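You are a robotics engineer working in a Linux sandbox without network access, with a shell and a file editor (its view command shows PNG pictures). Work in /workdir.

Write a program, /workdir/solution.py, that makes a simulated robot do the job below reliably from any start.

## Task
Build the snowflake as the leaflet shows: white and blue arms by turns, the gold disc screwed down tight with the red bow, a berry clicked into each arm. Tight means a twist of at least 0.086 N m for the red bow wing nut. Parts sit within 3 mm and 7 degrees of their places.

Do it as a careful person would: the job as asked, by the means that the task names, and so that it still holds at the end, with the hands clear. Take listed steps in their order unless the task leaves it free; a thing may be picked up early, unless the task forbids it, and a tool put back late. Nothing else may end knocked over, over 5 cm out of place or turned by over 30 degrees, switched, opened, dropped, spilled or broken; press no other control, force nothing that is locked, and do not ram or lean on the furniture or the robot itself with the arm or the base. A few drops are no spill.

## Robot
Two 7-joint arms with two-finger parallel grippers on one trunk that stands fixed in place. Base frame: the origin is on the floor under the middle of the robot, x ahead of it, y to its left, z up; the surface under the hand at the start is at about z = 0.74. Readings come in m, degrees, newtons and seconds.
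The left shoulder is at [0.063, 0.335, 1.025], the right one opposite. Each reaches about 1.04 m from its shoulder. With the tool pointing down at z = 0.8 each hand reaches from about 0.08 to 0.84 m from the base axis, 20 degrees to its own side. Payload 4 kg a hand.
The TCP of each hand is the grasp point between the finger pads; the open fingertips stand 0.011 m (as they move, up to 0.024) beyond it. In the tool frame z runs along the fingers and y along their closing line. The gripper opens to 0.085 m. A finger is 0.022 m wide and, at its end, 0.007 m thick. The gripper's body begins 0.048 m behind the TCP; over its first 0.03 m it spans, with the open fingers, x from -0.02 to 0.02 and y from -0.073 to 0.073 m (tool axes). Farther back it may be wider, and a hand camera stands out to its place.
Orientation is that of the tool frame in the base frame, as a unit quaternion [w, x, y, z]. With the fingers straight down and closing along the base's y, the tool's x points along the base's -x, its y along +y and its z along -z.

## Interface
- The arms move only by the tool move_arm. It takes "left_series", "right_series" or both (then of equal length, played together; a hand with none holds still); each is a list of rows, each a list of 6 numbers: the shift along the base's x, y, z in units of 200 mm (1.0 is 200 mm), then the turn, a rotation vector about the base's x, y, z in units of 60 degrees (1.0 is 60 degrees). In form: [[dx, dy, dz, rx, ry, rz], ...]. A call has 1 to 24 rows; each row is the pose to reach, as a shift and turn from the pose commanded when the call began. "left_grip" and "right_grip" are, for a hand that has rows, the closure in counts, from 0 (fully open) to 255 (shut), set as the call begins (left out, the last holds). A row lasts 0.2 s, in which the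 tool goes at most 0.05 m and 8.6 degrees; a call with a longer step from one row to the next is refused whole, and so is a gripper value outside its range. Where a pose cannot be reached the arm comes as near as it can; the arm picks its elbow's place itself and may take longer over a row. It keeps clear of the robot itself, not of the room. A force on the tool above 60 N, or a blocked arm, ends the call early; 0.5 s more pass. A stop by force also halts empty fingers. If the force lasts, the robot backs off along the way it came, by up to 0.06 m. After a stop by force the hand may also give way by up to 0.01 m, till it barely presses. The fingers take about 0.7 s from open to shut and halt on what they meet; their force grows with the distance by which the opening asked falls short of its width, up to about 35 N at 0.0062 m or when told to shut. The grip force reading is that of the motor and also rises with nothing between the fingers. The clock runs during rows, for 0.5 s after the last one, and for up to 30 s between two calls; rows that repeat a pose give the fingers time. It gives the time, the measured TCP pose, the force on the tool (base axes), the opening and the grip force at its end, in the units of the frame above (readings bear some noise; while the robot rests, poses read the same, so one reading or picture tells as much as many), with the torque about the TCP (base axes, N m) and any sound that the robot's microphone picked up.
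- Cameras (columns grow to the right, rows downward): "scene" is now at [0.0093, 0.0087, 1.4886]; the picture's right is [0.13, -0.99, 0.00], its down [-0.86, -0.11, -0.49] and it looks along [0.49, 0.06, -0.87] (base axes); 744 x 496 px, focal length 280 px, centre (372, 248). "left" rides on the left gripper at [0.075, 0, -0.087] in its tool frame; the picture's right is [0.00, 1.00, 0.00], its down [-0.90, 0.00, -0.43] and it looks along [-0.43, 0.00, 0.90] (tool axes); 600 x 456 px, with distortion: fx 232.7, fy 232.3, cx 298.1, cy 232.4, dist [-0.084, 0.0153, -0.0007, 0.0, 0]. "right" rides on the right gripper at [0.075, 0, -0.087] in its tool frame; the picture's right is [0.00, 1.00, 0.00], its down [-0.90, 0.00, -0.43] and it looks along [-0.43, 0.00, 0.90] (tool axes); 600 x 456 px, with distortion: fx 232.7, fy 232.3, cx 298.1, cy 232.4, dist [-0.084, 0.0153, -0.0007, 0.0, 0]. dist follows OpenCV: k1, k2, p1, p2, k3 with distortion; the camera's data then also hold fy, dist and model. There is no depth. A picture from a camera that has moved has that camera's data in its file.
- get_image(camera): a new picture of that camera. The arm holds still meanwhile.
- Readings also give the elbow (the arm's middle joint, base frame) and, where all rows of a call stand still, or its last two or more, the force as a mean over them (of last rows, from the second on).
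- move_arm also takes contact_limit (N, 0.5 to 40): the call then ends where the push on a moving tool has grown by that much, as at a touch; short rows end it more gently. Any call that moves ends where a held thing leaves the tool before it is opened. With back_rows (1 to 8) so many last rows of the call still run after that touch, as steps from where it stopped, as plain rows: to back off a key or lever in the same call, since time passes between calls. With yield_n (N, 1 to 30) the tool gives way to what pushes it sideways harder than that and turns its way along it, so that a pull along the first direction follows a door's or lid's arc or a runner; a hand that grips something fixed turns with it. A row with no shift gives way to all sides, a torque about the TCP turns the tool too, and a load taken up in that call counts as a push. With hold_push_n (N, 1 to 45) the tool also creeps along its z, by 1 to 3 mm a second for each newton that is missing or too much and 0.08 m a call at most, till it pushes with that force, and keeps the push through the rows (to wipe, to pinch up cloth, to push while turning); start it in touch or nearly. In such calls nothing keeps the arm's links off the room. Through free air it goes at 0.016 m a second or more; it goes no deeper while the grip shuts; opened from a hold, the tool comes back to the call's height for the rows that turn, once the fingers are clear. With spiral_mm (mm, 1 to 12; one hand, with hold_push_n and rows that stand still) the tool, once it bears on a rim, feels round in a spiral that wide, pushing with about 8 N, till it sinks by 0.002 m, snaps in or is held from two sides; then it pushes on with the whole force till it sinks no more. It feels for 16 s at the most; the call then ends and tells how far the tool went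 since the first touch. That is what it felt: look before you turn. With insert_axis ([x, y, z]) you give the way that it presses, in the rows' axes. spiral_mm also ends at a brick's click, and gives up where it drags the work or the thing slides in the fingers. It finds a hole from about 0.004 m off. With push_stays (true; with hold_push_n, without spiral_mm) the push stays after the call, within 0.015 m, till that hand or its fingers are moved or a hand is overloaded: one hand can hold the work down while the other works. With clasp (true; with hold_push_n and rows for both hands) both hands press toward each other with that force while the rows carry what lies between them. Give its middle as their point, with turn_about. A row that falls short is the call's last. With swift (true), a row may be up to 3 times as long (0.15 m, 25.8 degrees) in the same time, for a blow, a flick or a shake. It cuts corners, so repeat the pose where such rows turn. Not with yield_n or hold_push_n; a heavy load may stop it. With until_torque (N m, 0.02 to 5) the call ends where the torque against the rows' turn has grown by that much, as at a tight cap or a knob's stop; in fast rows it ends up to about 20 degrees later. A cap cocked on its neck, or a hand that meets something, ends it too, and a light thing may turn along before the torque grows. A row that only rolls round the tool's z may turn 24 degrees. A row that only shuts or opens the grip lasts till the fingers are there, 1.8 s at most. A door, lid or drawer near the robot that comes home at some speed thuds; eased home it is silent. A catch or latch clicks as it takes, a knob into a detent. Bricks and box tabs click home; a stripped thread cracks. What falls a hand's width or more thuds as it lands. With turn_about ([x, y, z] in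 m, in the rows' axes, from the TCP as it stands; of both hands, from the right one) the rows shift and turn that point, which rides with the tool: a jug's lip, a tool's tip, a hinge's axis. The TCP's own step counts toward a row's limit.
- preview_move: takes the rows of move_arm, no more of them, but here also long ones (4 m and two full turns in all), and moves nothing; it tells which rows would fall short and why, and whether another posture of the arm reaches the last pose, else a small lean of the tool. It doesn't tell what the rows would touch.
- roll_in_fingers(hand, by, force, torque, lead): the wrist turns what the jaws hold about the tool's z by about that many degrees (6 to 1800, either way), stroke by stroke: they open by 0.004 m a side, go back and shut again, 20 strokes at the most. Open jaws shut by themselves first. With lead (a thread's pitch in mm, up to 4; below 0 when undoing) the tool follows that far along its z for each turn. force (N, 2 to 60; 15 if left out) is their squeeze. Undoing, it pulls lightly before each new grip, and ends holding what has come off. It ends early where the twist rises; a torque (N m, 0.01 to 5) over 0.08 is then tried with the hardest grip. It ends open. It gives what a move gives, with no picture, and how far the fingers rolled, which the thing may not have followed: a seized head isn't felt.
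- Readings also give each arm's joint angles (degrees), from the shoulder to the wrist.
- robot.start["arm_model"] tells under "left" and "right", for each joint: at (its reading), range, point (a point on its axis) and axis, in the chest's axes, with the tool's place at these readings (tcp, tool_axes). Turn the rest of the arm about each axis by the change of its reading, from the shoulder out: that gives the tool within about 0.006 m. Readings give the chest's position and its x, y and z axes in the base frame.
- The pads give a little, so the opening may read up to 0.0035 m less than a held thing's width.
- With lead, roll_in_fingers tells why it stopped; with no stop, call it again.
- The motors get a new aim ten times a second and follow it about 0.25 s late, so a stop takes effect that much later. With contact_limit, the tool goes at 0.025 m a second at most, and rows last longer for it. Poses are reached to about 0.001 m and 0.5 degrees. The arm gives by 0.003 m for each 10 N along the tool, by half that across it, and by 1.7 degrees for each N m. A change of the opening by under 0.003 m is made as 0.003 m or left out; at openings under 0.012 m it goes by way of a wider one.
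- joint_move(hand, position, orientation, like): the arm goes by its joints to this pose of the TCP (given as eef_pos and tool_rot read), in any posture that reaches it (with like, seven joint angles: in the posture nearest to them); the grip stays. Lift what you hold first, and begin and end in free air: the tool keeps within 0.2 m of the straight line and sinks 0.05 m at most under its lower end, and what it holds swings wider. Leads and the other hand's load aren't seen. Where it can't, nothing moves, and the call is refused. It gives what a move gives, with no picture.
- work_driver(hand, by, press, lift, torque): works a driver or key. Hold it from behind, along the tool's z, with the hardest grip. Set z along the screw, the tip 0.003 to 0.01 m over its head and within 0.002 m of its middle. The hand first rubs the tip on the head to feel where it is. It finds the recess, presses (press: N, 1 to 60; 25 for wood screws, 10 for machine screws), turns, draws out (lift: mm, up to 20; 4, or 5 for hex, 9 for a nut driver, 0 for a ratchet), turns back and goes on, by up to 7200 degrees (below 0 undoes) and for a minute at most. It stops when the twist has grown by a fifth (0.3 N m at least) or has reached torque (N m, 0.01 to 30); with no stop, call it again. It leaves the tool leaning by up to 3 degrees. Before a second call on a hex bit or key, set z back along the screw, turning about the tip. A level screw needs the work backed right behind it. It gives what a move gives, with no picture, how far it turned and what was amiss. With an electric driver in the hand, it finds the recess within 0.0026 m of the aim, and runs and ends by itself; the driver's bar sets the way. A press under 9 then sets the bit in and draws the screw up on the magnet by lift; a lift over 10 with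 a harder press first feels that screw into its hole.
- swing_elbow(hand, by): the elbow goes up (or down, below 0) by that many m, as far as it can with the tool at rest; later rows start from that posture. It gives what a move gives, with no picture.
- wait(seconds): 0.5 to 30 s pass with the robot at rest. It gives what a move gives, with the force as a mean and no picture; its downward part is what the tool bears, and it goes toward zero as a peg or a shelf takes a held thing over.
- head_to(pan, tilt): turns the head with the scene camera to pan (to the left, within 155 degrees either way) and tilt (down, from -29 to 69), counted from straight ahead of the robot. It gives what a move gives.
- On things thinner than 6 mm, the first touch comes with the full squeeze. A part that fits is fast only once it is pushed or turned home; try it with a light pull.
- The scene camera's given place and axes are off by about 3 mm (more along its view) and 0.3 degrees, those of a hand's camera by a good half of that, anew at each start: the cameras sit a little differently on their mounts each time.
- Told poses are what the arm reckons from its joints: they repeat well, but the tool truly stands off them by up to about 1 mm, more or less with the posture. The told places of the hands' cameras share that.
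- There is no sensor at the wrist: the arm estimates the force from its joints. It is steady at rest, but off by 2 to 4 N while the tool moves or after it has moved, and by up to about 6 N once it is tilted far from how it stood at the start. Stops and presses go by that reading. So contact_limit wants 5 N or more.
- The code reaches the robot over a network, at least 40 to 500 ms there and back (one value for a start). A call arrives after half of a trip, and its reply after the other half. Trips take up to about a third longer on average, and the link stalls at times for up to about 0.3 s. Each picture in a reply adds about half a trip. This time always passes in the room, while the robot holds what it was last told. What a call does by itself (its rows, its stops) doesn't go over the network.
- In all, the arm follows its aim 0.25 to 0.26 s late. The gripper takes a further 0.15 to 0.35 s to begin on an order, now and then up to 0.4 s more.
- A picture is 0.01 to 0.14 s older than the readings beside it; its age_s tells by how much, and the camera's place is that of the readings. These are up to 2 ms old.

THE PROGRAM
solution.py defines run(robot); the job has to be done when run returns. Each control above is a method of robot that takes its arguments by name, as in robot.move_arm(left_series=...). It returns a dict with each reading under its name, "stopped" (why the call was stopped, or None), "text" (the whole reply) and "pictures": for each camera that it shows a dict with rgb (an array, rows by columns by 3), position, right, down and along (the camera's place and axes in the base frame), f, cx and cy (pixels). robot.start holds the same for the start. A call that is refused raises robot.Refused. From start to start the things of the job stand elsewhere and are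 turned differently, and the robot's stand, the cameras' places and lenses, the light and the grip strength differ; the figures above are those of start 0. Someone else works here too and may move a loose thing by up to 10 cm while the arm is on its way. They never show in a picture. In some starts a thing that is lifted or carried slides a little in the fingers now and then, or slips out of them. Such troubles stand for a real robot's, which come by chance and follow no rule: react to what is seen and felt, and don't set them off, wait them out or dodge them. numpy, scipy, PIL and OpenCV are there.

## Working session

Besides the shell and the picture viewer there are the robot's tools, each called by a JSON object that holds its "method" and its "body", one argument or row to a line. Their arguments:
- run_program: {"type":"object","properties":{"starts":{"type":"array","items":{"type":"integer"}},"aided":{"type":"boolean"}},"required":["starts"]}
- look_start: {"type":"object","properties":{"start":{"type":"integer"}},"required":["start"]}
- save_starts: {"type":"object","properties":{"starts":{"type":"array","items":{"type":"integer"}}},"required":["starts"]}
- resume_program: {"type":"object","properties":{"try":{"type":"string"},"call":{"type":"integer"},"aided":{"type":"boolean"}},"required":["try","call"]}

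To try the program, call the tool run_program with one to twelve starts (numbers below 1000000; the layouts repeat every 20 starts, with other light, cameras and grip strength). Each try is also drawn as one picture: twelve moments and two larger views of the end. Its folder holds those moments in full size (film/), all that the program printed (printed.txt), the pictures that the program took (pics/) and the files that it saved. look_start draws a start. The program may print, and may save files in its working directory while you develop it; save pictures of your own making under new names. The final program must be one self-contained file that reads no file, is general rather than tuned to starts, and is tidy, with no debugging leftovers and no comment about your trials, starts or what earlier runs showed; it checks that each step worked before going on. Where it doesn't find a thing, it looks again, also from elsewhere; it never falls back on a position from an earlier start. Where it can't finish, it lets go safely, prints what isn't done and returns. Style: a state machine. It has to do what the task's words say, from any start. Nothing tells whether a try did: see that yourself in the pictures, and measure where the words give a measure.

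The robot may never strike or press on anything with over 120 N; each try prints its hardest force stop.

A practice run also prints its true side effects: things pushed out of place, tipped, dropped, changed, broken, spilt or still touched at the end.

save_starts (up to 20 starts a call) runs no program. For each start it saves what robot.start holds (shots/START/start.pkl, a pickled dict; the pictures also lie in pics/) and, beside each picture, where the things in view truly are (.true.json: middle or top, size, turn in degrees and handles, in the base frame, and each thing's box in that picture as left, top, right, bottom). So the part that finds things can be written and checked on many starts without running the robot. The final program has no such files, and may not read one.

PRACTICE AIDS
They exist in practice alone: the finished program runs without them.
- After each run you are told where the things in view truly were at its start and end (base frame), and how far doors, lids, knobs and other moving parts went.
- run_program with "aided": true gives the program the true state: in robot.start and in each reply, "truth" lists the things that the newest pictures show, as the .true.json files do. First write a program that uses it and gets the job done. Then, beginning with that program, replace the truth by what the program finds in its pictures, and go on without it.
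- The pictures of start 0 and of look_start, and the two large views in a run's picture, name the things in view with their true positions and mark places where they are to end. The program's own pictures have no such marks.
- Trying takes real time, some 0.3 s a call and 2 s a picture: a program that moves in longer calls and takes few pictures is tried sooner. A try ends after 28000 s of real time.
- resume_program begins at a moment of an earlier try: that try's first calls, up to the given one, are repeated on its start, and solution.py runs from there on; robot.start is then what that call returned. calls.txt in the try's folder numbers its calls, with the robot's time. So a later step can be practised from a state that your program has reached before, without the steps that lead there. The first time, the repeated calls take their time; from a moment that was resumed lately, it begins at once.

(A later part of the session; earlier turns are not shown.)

```bash
cd /workdir && cat src/j_job.py
```

```text
# ---------------------------------------------------------------- the job

State = Enum("State", "LOCATE CALIBRATE SEARCH CHOOSE APPROACH PICK PLACE FASTEN INSPECT RECOVER FINISH DONE")


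class Job:
    """The state machine. Each state is the method of its name, which returns the next state."""
    MOST_SETBACKS = 40
    MOST_STEPS = 600

    def __init__(self, robot):
        self.robot = robot
        readings = dict(robot.start)
        self.hands = [Hand(robot, name, readings) for name in ("left", "right")]
        self.pilot = Pilot(self.hands)
        self.bench = self.skills = None
        self.hand = self.hands[0]       # the one at work
        self.plan = NO_PLAN
        self.looks = 0                  # close looks at the thing that is to be picked
        self.lost_at = None
        self.given_up = []              # the kinds that a whole search did not turn up
        self.astray = []                # the built-in parts that the last look did not show in their places
        self.calibrated = self.inspected = False

    def run(self):
        state, setbacks = State.LOCATE, 0
        for step in range(self.MOST_STEPS + 5):
            try:
                state = getattr(self, state.name.lower())()
            except (Setback, self.robot.Refused) as setback:
                print(f"{state.name.lower()}: {setback}")
                setbacks += 1
                state = State.DONE if state is State.FINISH else State.RECOVER
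            if state is State.DONE:
                break
            if setbacks >= self.MOST_SETBACKS or step >= self.MOST_STEPS:
                state = State.FINISH
        self.report()

    def locate(self):
        """Parks the hands and finds the board and the leaflet with the head's camera."""
        for hand in sorted(self.hands, key=lambda hand: -hand.pose[1, 3] * hand.side):
            self.pilot.park(hand)
        found = leaflet = None
        for pan, tilt in ((0, 52), (0, 42), (0, 62), (-20, 52), (20, 52)):
            self.hand.call("head_to", pan=pan, tilt=tilt)
            view = View(self.robot.get_image(camera="scene")["pictures"]["scene"])
            found = find_board(view) or found
            leaflet = find_leaflet(view, found[0]) if found else None
            if leaflet is not None:
                break
        if found is None:
            print("The work board with the hub is not to be seen.")
            return State.FINISH
        self.bench = self.pilot.bench = Bench(*found, leaflet)
        self.skills = Skills(self.bench, self.pilot)
        return State.CALIBRATE

    def calibrate(self):
        """Each hand looks at the hub from three sides. That tells where the hub and the camera truly are."""
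        bench, hubs = self.bench, []
        for self.hand in self.hands:
            hand, rows, sights, yaws = self.hand, [], [], []
            for yaw in (-80, 0, 80, 40, -40):
                over = bench.hub[:3, 3] + UP * 64 * MM
                self.pilot.go(hand, placed(pointing_down(hand.easy_yaw(over) + yaw), over), 0.085)
                view = hand.look()
                starts = [bench.hub @ shift(x * MM, y * MM) for x, y in product(range(-10, 11, 5), repeat=2)]
                hub = best_fit([view], HUB, starts, (4, 4, 3, 0.5, 0.5, 3))
                if hub.good(0.6, 0.5):
                    rows.append(np.c_[np.eye(3)[:, :2], view.tool[:3, :3]])
                    sights.append(hub.pose[:3, 3] - UP * bench.hub[2, 3])
                    yaws.append(heading(hub.pose[:3, 0]))
                if len(rows) == 3:
                    break
            if len(rows) < 2:
                raise Setback(f"the {hand.name} hand's camera does not find the hub")
            solution = np.linalg.lstsq(np.vstack(rows), np.concatenate(sights), rcond=None)[0]
            hand.mount_error += solution[2:]
            bench.hub = flat(*solution[:2], bench.hub[2, 3], np.mean(yaws))
            hubs.append(solution[:2])
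            self.survey(hand)
        bench.board = placed(bench.hub, [*np.mean(hubs, 0), bench.board[2, 3]])
        self.calibrated = True
        return State.CHOOSE

    def survey(self, hand):
        """Looks over the hand's half of the table from high up."""
        self.bench.board = placed(self.bench.hub, self.bench.hub[:3, 3] - UP * HUB_TOP)
        for x, y in ((-0.09, 0.12), (0.0, 0.33)):
            self.look_from(hand, placed(pointing_down(180, 10), apply(self.bench.board, [x, y * hand.side, 0.27])))

    def look_from(self, hand, pose):
        self.hand = hand
        self.pilot.go(hand, pose, 0.085)
        view = hand.look()
        self.bench.observe(view)
        return view

    def look_at(self, point, height, yaws=(0, -70, 70, -130, 130)):
        """Looks at a place from above, with whichever hand and from whichever side is the easiest."""
        relief, views = self.bench.relief(Pilot.MARGIN), []
        for hand, (rank, yaw), back in product(self.hands, enumerate(yaws), (0.0, 0.05, 0.1)):
            pose = placed(pointing_down(hand.easy_yaw(point) + yaw), [point[0] - back, point[1], TABLE_Z + height])
            if relief.room(apply(pose, hand_cloud(0.085))) > Pilot.MARGIN:
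                views.append((hand.strain(pose) + rank + 20 * back + 2 * apart(point, hand.aim[:3, 3]), hand, pose))
        cost, hand, pose = min(views, key=lambda view: view[0], default=(np.inf, None, None))
        return self.look_from(hand, pose) if np.isfinite(cost) else None

    def examine(self, thing, view):
        """Adds a second picture of a thing to one just taken, with the hand rolled to a side."""
        hand, relief = self.hand, self.bench.relief(Pilot.MARGIN)
        asides = [hand.aim @ turn("z", angle) for angle in (55, -55)]
        asides = [pose for pose in asides if relief.room(apply(pose, hand_cloud(hand.gap))) > Pilot.MARGIN]
        for pose in sorted(asides, key=lambda pose: hand.strain(pose) + hand.path_strain(line(hand.aim, pose))):
            if self.pilot.fly(hand, pose, None):
                return self.bench.revise(thing, [view, hand.look()])

    def search(self):
        """Looks for missing parts: where one was lost, then all over the table, then from lower down."""
        bench = self.bench
        looks = [] if self.lost_at is None else [partial(self.look_at, self.lost_at, 0.15)]
        looks += [partial(self.survey, hand) for hand in sorted(self.hands, key=lambda hand: hand is not self.hand)]
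        for yaws in ((0, -70, 70), (-90, 90)):
            looks += [partial(self.look_at, apply(bench.board, [x, y, 0]), 0.16, yaws)
                      for y in (-0.54, -0.36, -0.18, 0, 0.18, 0.36, 0.54) for x in (-0.06, 0.14)]
        for look in looks:
            look()
            if set(bench.missing()) <= set(self.given_up):
                break
        self.lost_at, self.given_up = None, bench.missing()
        return State.CHOOSE

    def next_kind(self):
        """The kind of part that comes next in the leaflet."""
        return next((kind for kind in COUNTS if self.bench.wanted(kind)), None)

    def to_fasten(self):
        """The key of a bow or berry that is in its place but not yet fast."""
        return next((key for key, thing in self.bench.built.items()
                     if thing.kind in FASTENED and not thing.fast and thing.troubles < 5), None)

    def choose(self):
        bench, kind = self.bench, self.next_kind()
        if not set(bench.missing()) <= set(self.given_up):
            return State.SEARCH
        if self.to_fasten():
            return State.FASTEN
        if kind is None or not bench.of_kind(kind):
            return State.FINISH if self.inspected else State.INSPECT
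        self.plan, self.looks = next_move(bench, self.hands, kind, bench.of_kind(kind)), 0
        if self.plan.thing:
            return State.APPROACH
        thing = min(bench.of_kind(kind), key=lambda thing: thing.troubles)
        view = self.look_at(thing.position, 0.085, np.roll((0, -70, 70, -130, 130), -thing.troubles))
        if view and thing in bench.loose:
            self.examine(thing, view)
        thing.troubles += 1
        if thing.troubles > 2:
            raise Setback(f"there is no way to take the {NAMES[kind]}")
        return State.CHOOSE

    def approach(self):
        """Hovers over the thing, looks at it closely and plans anew, till the plan stays much as it is."""
        old, self.hand, kind = self.plan, self.plan.hand, self.next_kind()
        self.pilot.go(old.hand, shift(z=HOVER) @ old.grasp.tool, old.grasp.opening)
        view = old.hand.look()
        if old.thing not in self.bench.observe(view):
            self.lost_at = old.thing.position
            if old.thing in self.bench.loose:
                self.bench.loose.remove(old.thing)
            return State.CHOOSE
        self.examine(old.thing, view)
        things = [old.thing] if old.thing.kind == kind else self.bench.of_kind(kind)
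        self.plan, self.looks = next_move(self.bench, self.hands, kind, things), self.looks + 1
        if self.plan.thing is None or self.looks > 6:
            raise Setback(f"there is no way to take the {NAMES[old.thing.kind]}")
        same = self.plan.hand is old.hand and close_to(self.plan.grasp.tool, old.grasp.tool, 25 * MM, 85)
        return State.PICK if self.plan.thing is old.thing and (same or self.looks >= 3) else State.APPROACH

    def pick(self):
        self.hand, self.lost_at = self.plan.hand, self.plan.thing.position
        self.skills.pick(self.plan)
        return State.PLACE

    def place(self):
        plan = self.plan
        self.lost_at, self.inspected = plan.place[:3, 3], False
        if plan.key is None:
            self.skills.lay(self.hand, plan.place)
        else:
            getattr(self.skills, f"build_{plan.key[0]}")(self.hand, plan.key, plan.place)
        self.plan = NO_PLAN
        return State.CHOOSE

    def fasten(self):
        key = self.to_fasten()
        thing = self.bench.built[key]
        thing.troubles += 1

        def effort(hand):
            over = placed(pointing_down(hand.easy_yaw(thing.position)), thing.position + UP * 30 * MM)
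            return hand.strain(over) + 3 * apart(hand.aim[:3, 3], thing.position)

        self.hand, self.inspected = min(self.hands, key=effort), False
        getattr(self.skills, f"fasten_{thing.kind}")(self.hand, key)
        return State.CHOOSE

    def inspect(self):
        """Looks at the snowflake once more, from several sides. A berry that is gone is looked for again."""
        bench = self.bench
        self.inspected, self.astray = True, list(bench.built)
        for yaws in ((0, -70, 70), (-110, -70), (110, 70)):
            view = self.astray and self.look_at(bench.hub[:3, 3], 0.13, yaws)
            for key in list(self.astray) if view else ():
                pose, seat = self.skills.sight(view, bench.built[key].kind, key)
                if pose is not None and close_to(pose, seat, 3 * MM, 7 if key[0] == "arm" else 360):
                    self.astray.remove(key)
        for key in [key for key in self.astray if key[0] == "berry"]:
            self.astray.remove(key)
            del bench.built[key]
        return State.CHOOSE

    def recover(self):
        """Gets the hand clear. A part that it still holds is tried again, or else laid down."""
        hand, plan = self.hand, self.plan
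        hand.ease_off()
        hand.aim = hand.pose
        if hand.load is None and hand.aim[2, 3] < Pilot.FLOOR + 30 * MM:
            hand.grip(plan.grasp.opening if plan.grasp else 53 * MM)
        hand.rise(max(0.0, Pilot.FLOOR + HOVER - hand.aim[2, 3]))
        if not self.calibrated:
            return State.CALIBRATE if self.bench else State.LOCATE
        if plan.thing:
            plan.thing.troubles += 1
        view, held = hand.look(), None
        try:
            held = hand.load and held_thing(hand, view)
        except Setback:
            self.lost_at, hand.load = hand.pose[:3, 3], None
        self.bench.observe(view, held)
        if held is None:
            self.plan = NO_PLAN
            return State.CHOOSE
        thing = hand.load.thing
        thing.pose = held.pose
        hand.load.misses += 1
        pick = Plan(0.0, thing, hand, replace(hand.load.grasp, tool=view.tool))
        planner = Planner(self.bench, [hand], thing)
        building = planner.building([pick]) if plan.key and hand.load.misses % 3 else NO_PLAN
        self.plan = building if building.thing else planner.laying([pick])
        if self.plan.thing is None:
            self.plan = plan
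        return State.PLACE

    def finish(self):
        """Lets go of what is held, low over the table, and parks the hands."""
        for hand in self.hands:
            if hand.load:
                hand.sink(hand.pose[2, 3] - TABLE_Z, 6)
                self.skills.release(hand)
        for hand in sorted(self.hands, key=lambda hand: hand is not self.hand):
            self.pilot.park(hand)
        return State.DONE

    def report(self):
        built = self.bench.built if self.bench else {}
        kinds = [thing.kind for thing in built.values()]
        undone = [f"{count - kinds.count(kind)} x {NAMES[kind]} not built in"
                  for kind, count in COUNTS.items() if kinds.count(kind) < count]
        undone += [f"a {NAMES[thing.kind]} is not fast" for thing in built.values()
                   if thing.kind in FASTENED and not thing.fast]
        undone += [f"a {NAMES[built[key].kind]} is out of place" for key in self.astray if key in built]
        print("Not done: " + "; ".join(undone) + "." if undone else "The snowflake is built.")


def run(robot):
    Job(robot).run()
```

```bash
cd /workdir && cat src/i_skills.py
```

```text
# ---------------------------------------------------------------- handling the parts

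HOVER = 50 * MM
HALF_TURN = 180.0


@dataclass
class Load:
    thing: Thing
    grasp: Grasp
    pose: np.ndarray        # in the tool frame
    misses: int = 0


@dataclass
class Fitting:
    """How a kind of part is brought over its place."""
    anchor: tuple           # the point that has to meet its counterpart
    lift: float             # the height over its seat at which it hangs free
    within: float           # how near it has to come
    askew: float            # by how many degrees it may be off
    slack: tuple            # how far it may have slid in the fingers, with z along the line of sight


ARM_FITTING = Fitting((-35 * MM, 0, -ARM_THICK), 19.5 * MM, 0.6 * MM, 1.2, (3, 2, 3, 3, 5, 3))
FITTINGS = {"white": ARM_FITTING, "blue": ARM_FITTING,
            "disc": Fitting((0, 0, 0), 24.5 * MM, 0.6 * MM, 2.0, (2, 1, 0.3, 0.5, 2, 0.01)),
            "bow": Fitting((0, 0, 0), 10.5 * MM, 0.4 * MM, 3.5, (2, 1, 0.1, 0.3, 1, 0.3)),
            "berry": Fitting((0, 0, -STEM_TIP), 14 * MM, 0.5 * MM, 3.0, (2, 1, 0.05, 2, 1, 0.5))}


def held_thing(hand, view, pixels=1.6, way=UP):
    """The thing in the hand. Its pose there is revised if the picture shows it off by more than these pixels.

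    Only an arm is large enough to show how far away it is; the others are taken to have slid along way.
    """
    load, kind = hand.load, hand.load.thing.kind
    if not load.grasp.widths[0] < hand.gap < load.grasp.widths[1]:
        raise Setback(f"the {NAMES[kind]} is not in the fingers")
    squash = hand.gap / ARM_SPAN if load.grasp.builds else 1.0
    shape = ArmShape(ARMS[kind].mix, squash) if kind in SLOTS else AnyColour(SHAPES[kind])
    sight = turn_onto(UP, (load.pose - hand.mount)[:3, 3] * [1, 0, 1])
    near, expected, slack = view.within(view.tool @ sight), inverse(sight) @ load.pose, FITTINGS[kind].slack
    options = dict(slack=slack, hidden=[view.fingers * (kind == "disc")], reaches=(3, 2, 1.5))
    seen = fit([near], shape, expected, **options)
    if not seen.good(0.7):
        slid = [placed(turn("y", angle * slack[4]) @ expected, expected[:3, 3] + [x * MM, 0, 0])
                for x, angle in product((-4, -2, 0, 2, 4, 6), (-2, 0, 2))]
        other = best_fit([near], shape, slid, **options)
        seen = other if other.match > seen.match + 0.15 else seen
    moved = near.project(apply(seen.pose, CLOUDS[kind])) - near.project(apply(expected, CLOUDS[kind]))
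    if seen.good(0.55) and (kind in SLOTS or np.linalg.norm(moved, axis=1).max() > pixels):
        across, _, along = way @ (view.tool @ sight)[:3, :3]
        slide = 0.0 if kind in SLOTS else (seen.pose - expected)[0, 3]
        deeper = (slide - np.clip(slide, -0.5 * MM, 0.5 * MM)) * along / np.copysign(max(abs(across), 0.35), across)
        load.pose = sight @ shift(z=deeper) @ seen.pose
    elif kind in SLOTS and not seen.good(0.3):
        raise Setback(f"the {NAMES[kind]} is not to be seen in the fingers")
    return Thing(kind, view.tool @ load.pose)


class Skills:
    """Picking parts up, laying them down and building them in."""

    def __init__(self, bench, pilot):
        self.bench, self.pilot = bench, pilot

    def pick(self, plan):
        hand, thing, grasp = plan.hand, plan.thing, plan.grasp
        self.pilot.go(hand, shift(z=28 * MM) @ grasp.tool, grasp.opening)
        hand.settle(shift(z=28 * MM) @ grasp.tool, 1 * MM)
        if hand.sink(28 * MM, 6) < 25 * MM:
            raise Setback(f"the fingers met something on the way to the {NAMES[thing.kind]}")
        shape = AnyColour(DISC) if thing.kind == "disc" else SHAPES[thing.kind]
        seen = fit([hand.look()], shape, thing.pose, (2, 2, 0.3, 1, 1, 0.01 if thing.kind == "disc" else 4))
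        if not seen.good(0.4, 0.2):
            raise Setback(f"the {NAMES[thing.kind]} is not between the fingers")
        tool = placed(grasp.tool, grasp.tool[:3, 3] + (seen.pose - thing.pose)[:3, 3] * [1, 1, 0])
        hand.settle(shift(z=max(0.0, hand.pose[2, 3] - tool[2, 3])) @ tool, 1 * MM)
        for gap in grasp.squeezes:
            hand.grip(gap)
        in_tool = inverse(hand.pose) @ seen.pose
        in_tool[1, 3] = (inverse(grasp.tool) @ thing.pose)[1, 3]
        if not grasp.widths[0] < hand.gap < grasp.widths[1]:
            raise Setback(f"the fingers did not close on the {NAMES[thing.kind]}")
        self.bench.loose.remove(thing)
        hand.load = Load(thing, grasp, in_tool)
        if thing.kind in FASTENED:
            held_thing(hand, hand.look(), 0.0, way=np.cross(UP, tool[:3, 1]))
        hand.rise(HOVER)
        held_thing(hand, hand.look(), 0.0)

    def release(self, hand, height=HOVER):
        """Opens the fingers and lifts them clear."""
        opening, hand.load = hand.load.grasp.opening, None
        hand.ease_off()
        hand.grip(opening)
        hand.rise(height)

    def lay(self, hand, place):
        thing = hand.load.thing
        self.pilot.go(hand, shift(z=25 * MM) @ place @ inverse(hand.load.pose))
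        pose = held_thing(hand, hand.look()).pose
        hand.sink(pose[2, 3] - place[2, 3] + 3 * MM, 5)
        thing.pose, thing.distance = hand.pose @ hand.load.pose, np.inf
        thing.layings += 1
        self.bench.loose.append(thing)
        self.release(hand)
        self.bench.observe(hand.look())

    def seat(self, view, key, held=None):
        """The pose in which a part is to sit, measured from the part that takes it."""
        bench = self.bench
        if key[0] in ("arm", "disc"):
            bench.update_hub(view, held)
            return bench.slot(key[1]) if key[0] == "arm" else bench.hub @ shift(z=ARM_THICK - HUB_TOP)
        if key[0] == "bow":
            base, slack, offset = bench.built["disc", 0], (2, 2, 0.1, 0.1, 0.1, 0.01), (0, 0, DISC_HEIGHT)
        else:
            base, slack, offset = bench.built["arm", key[1]], (2, 2, 0.7, 1, 1.5, 3), (ARM_HOLE, 0, BERRY_SEAT)
        seen = bench.measure(view, base.kind, base.pose, slack, held)
        if not seen.good(0.5, 0.2):
            return shift(*apply(base.pose, offset))
        base.pose = levelled(seen.pose, base.kind, base.pose)
        return shift(*apply(seen.pose, offset))

    def bring(self, hand, key, place):
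        """Brings the held part right over its seat, going by pictures that show both.

        After a miss it aims a little to the front or the back, where the pictures are the least sure.
        """
        kind = hand.load.thing.kind
        fitting = FITTINGS[kind]
        self.pilot.go(hand, shift(z=fitting.lift + 10 * MM) @ place @ inverse(hand.load.pose))
        aside = unit(hand.aim[:3, 0] * [1, 1, 0]) * (0, 1, -1)[hand.load.misses % 3] * MM
        for attempt in range(8):
            view = hand.look()
            held = held_thing(hand, view)
            seat = self.seat(view, key, held)
            swing = spin(turn_between(held.pose, seat)) if kind in SLOTS else turn_onto(held.pose[:3, 2], UP)
            askew = not close_to(swing, np.eye(4), MM, fitting.askew * (1 + attempt / 4))
            anchor, target = apply(held.pose, fitting.anchor), apply(seat, fitting.anchor) + UP * fitting.lift + aside
            over = apart(anchor, target) < fitting.within * (1 + attempt / 6) and abs(anchor - target)[2] < 1.2 * MM
            if over and not askew:
                return
            tool = shift(*target) @ (swing if askew else np.eye(4)) @ shift(*-anchor) @ hand.aim
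            if askew and self.bench.relief(0.0).room(apply(tool, hand_cloud(hand.gap))) < 5 * MM:
                raise Setback(f"the {NAMES[kind]} has turned too far in the fingers")
            hand.move(tool)
        raise Setback(f"the {NAMES[kind]} does not come to rest over its place")

    def sight(self, view, kind, key):
        """A part of the snowflake as a picture shows it, and its seat; the part is None if it is not there."""
        seat = self.seat(view, key, self.bench.built.get(key))
        if kind == "bow":
            starts = [seat @ flat(0, 0, z * MM, yaw) for yaw in range(0, 180, 20) for z in (0, 5)]
            seen = best_fit([view], BOW, starts, (0.3, 0.3, 3, 1, 1, 20))
        elif kind == "berry":
            seen = standing_berry([view], seat[:3, 3])
        else:
            seen = self.bench.measure(view, kind, seat, (2, 2, 2, 3, 3, 4 if kind in SLOTS else 0.01))
        return seen.pose if seen.good(0.5, 0.25) else None, seat

    def seated(self, hand, kind, key):
        """Looks at a part in the snowflake and notes where it is. Returns its pose as seen from its seat."""
        pose, seat = self.sight(hand.look(), kind, key)
        if pose is None:
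            self.bench.built.pop(key, None)
            raise Setback(f"the {NAMES[kind]} is not to be seen in its place")
        self.bench.built.setdefault(key, Thing(kind, pose)).pose = levelled(pose, kind, seat)
        return inverse(seat) @ pose

    def press(self, hand, point, depth, force):
        """Presses on a point with the shut fingertips."""
        over = placed(pointing_down(hand.easy_yaw(point)), point + UP * (fingertip(0) + 5 * MM))
        self.pilot.go(hand, over, 0.0)
        hand.settle(over)
        hand.rise(-2 * MM)
        hand.push(3 * MM + depth, force)
        hand.rise(HOVER)
        hand.grip(50 * MM)

    def build_arm(self, hand, key, place):
        kind = hand.load.thing.kind
        self.bring(hand, key, place)
        if hand.sink(ARM_FITTING.lift, 7) < ARM_FITTING.lift - 6 * MM:
            raise Setback("the arm does not go into its slot")
        self.release(hand)
        for presses_left in (2, 1, 0):
            off = self.seated(hand, kind, key)
            in_slot, tail = apart(off[:3, 3], [0, 0]) < 3 * MM, apply(off, [-30 * MM, 0, 0])
            if in_slot and tail[2] < 1.5 * MM and tilt_of(off) < 3:
                return
            if in_slot and presses_left:
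                self.press(hand, apply(self.bench.slot(key[1]), tail), tail[2] + 2 * MM, 6)
        del self.bench.built[key]
        raise Setback("the arm does not sit in its slot")

    def build_disc(self, hand, key, place):
        self.bring(hand, key, place)
        lift = FITTINGS["disc"].lift
        if hand.sink(lift + 2 * MM, 7) < lift - 4 * MM:
            raise Setback("the disc does not go down over the stud")
        self.release(hand)
        if not close_to(self.seated(hand, "disc", key), np.eye(4), 4 * MM, 6):
            del self.bench.built[key]
            raise Setback("the disc does not sit on the stud")

    def build_bow(self, hand, key, place):
        """Sets the bow on the stud and starts its thread."""
        easy, lift = hand.easy_yaw(place[:3, 3]), FITTINGS["bow"].lift
        self.bring(hand, key, place @ turn("z", easy + 120 - yaw_of(place @ inverse(hand.load.pose))))
        if not 1.5 * MM < hand.sink(lift, 6, 3 * MM) < lift - 1 * MM:
            raise Setback("the bow does not meet the stud")
        hand.roll(-210, apply(hand.pose, hand.load.pose[:3, 3]), THREAD_PITCH)
        self.release(hand, 20 * MM)
        self.seated(hand, "bow", key)

    def build_berry(self, hand, key, place):
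        """Sets the stem into the hole and pushes the berry home, as far as the fingers have room."""
        self.bring(hand, key, place)
        gone = hand.sink(10 * MM, 6, 2 * MM)
        if gone < 6.3 * MM:
            raise Setback("the berry's stem does not find the hole")
        room = self.bench.relief(1.5 * MM).room(apply(hand.pose, hand_cloud(hand.gap)))
        snapped = hand.push(min(FITTINGS["berry"].lift + 2 * MM - gone, room), 22)
        self.release(hand)
        if snapped:
            home = self.seated(hand, "berry", key)[2, 3] < 2.5 * MM
            self.bench.built[key].fast = home
        else:
            self.bench.observe(hand.look())

    def fasten_bow(self, hand, key):
        """Screws the bow down by half turns, till it twists out of line with the fingers.

        Held by the wings' ends with 20 N, that takes some 0.3 N m: well over what counts as tight.
        """
        bow = self.bench.built[key]
        centre = apply(self.bench.built["disc", 0].pose, [0, 0, DISC_HEIGHT + 27 * MM])
        easy = hand.easy_yaw(centre)
        self.pilot.go(hand, placed(pointing_down(easy + 60), centre + UP * 25 * MM), 53 * MM)
        self.seated(hand, "bow", key)
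        for _ in range(22):
            yaw = easy + 60 + wrap(heading(bow.pose[:3, 0]) + 30 - easy, HALF_TURN)
            hand.roll(yaw - easy - wrap(yaw_of(hand.aim) - easy), centre)
            hand.settle(placed(pointing_down(yaw), centre))
            hand.aim = placed(pointing_down(yaw), centre)
            width = hand.grip(39 * MM)
            if abs(width - BOW_LENGTH) > 1.5 * MM:
                raise Setback("the fingers did not close on the bow's wings")
            for _ in np.arange(yaw, easy - 70, -30):
                if hand.roll(-30, centre, THREAD_PITCH) or abs(hand.gap - width) > 0.5 * MM:
                    break
            hand.grip(53 * MM)
            height = self.seated(hand, "bow", key)[2, 3]
            if abs(wrap(heading(bow.pose[:3, 0]) + 90 - yaw_of(hand.aim), HALF_TURN)) > 12:
                hand.rise(30 * MM)
                bow.fast = height < 2.5 * MM
                return

    def fasten_berry(self, hand, key):
        """Presses on a berry that stands in its hole, till it clicks or bears the whole force at its seat."""
        berry = self.bench.built[key]
        over = berry.position + UP * (HOVER + 20 * MM)
        self.pilot.go(hand, placed(pointing_down(hand.easy_yaw(over)), over), 50 * MM)
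        height = self.seated(hand, "berry", key)[2, 3]
        self.press(hand, berry.position + UP * BALL_RADIUS, max(height, 0.0) + 3 * MM, 30)
        berry.fast = self.seated(hand, "berry", key)[2, 3] < 2 * MM
```

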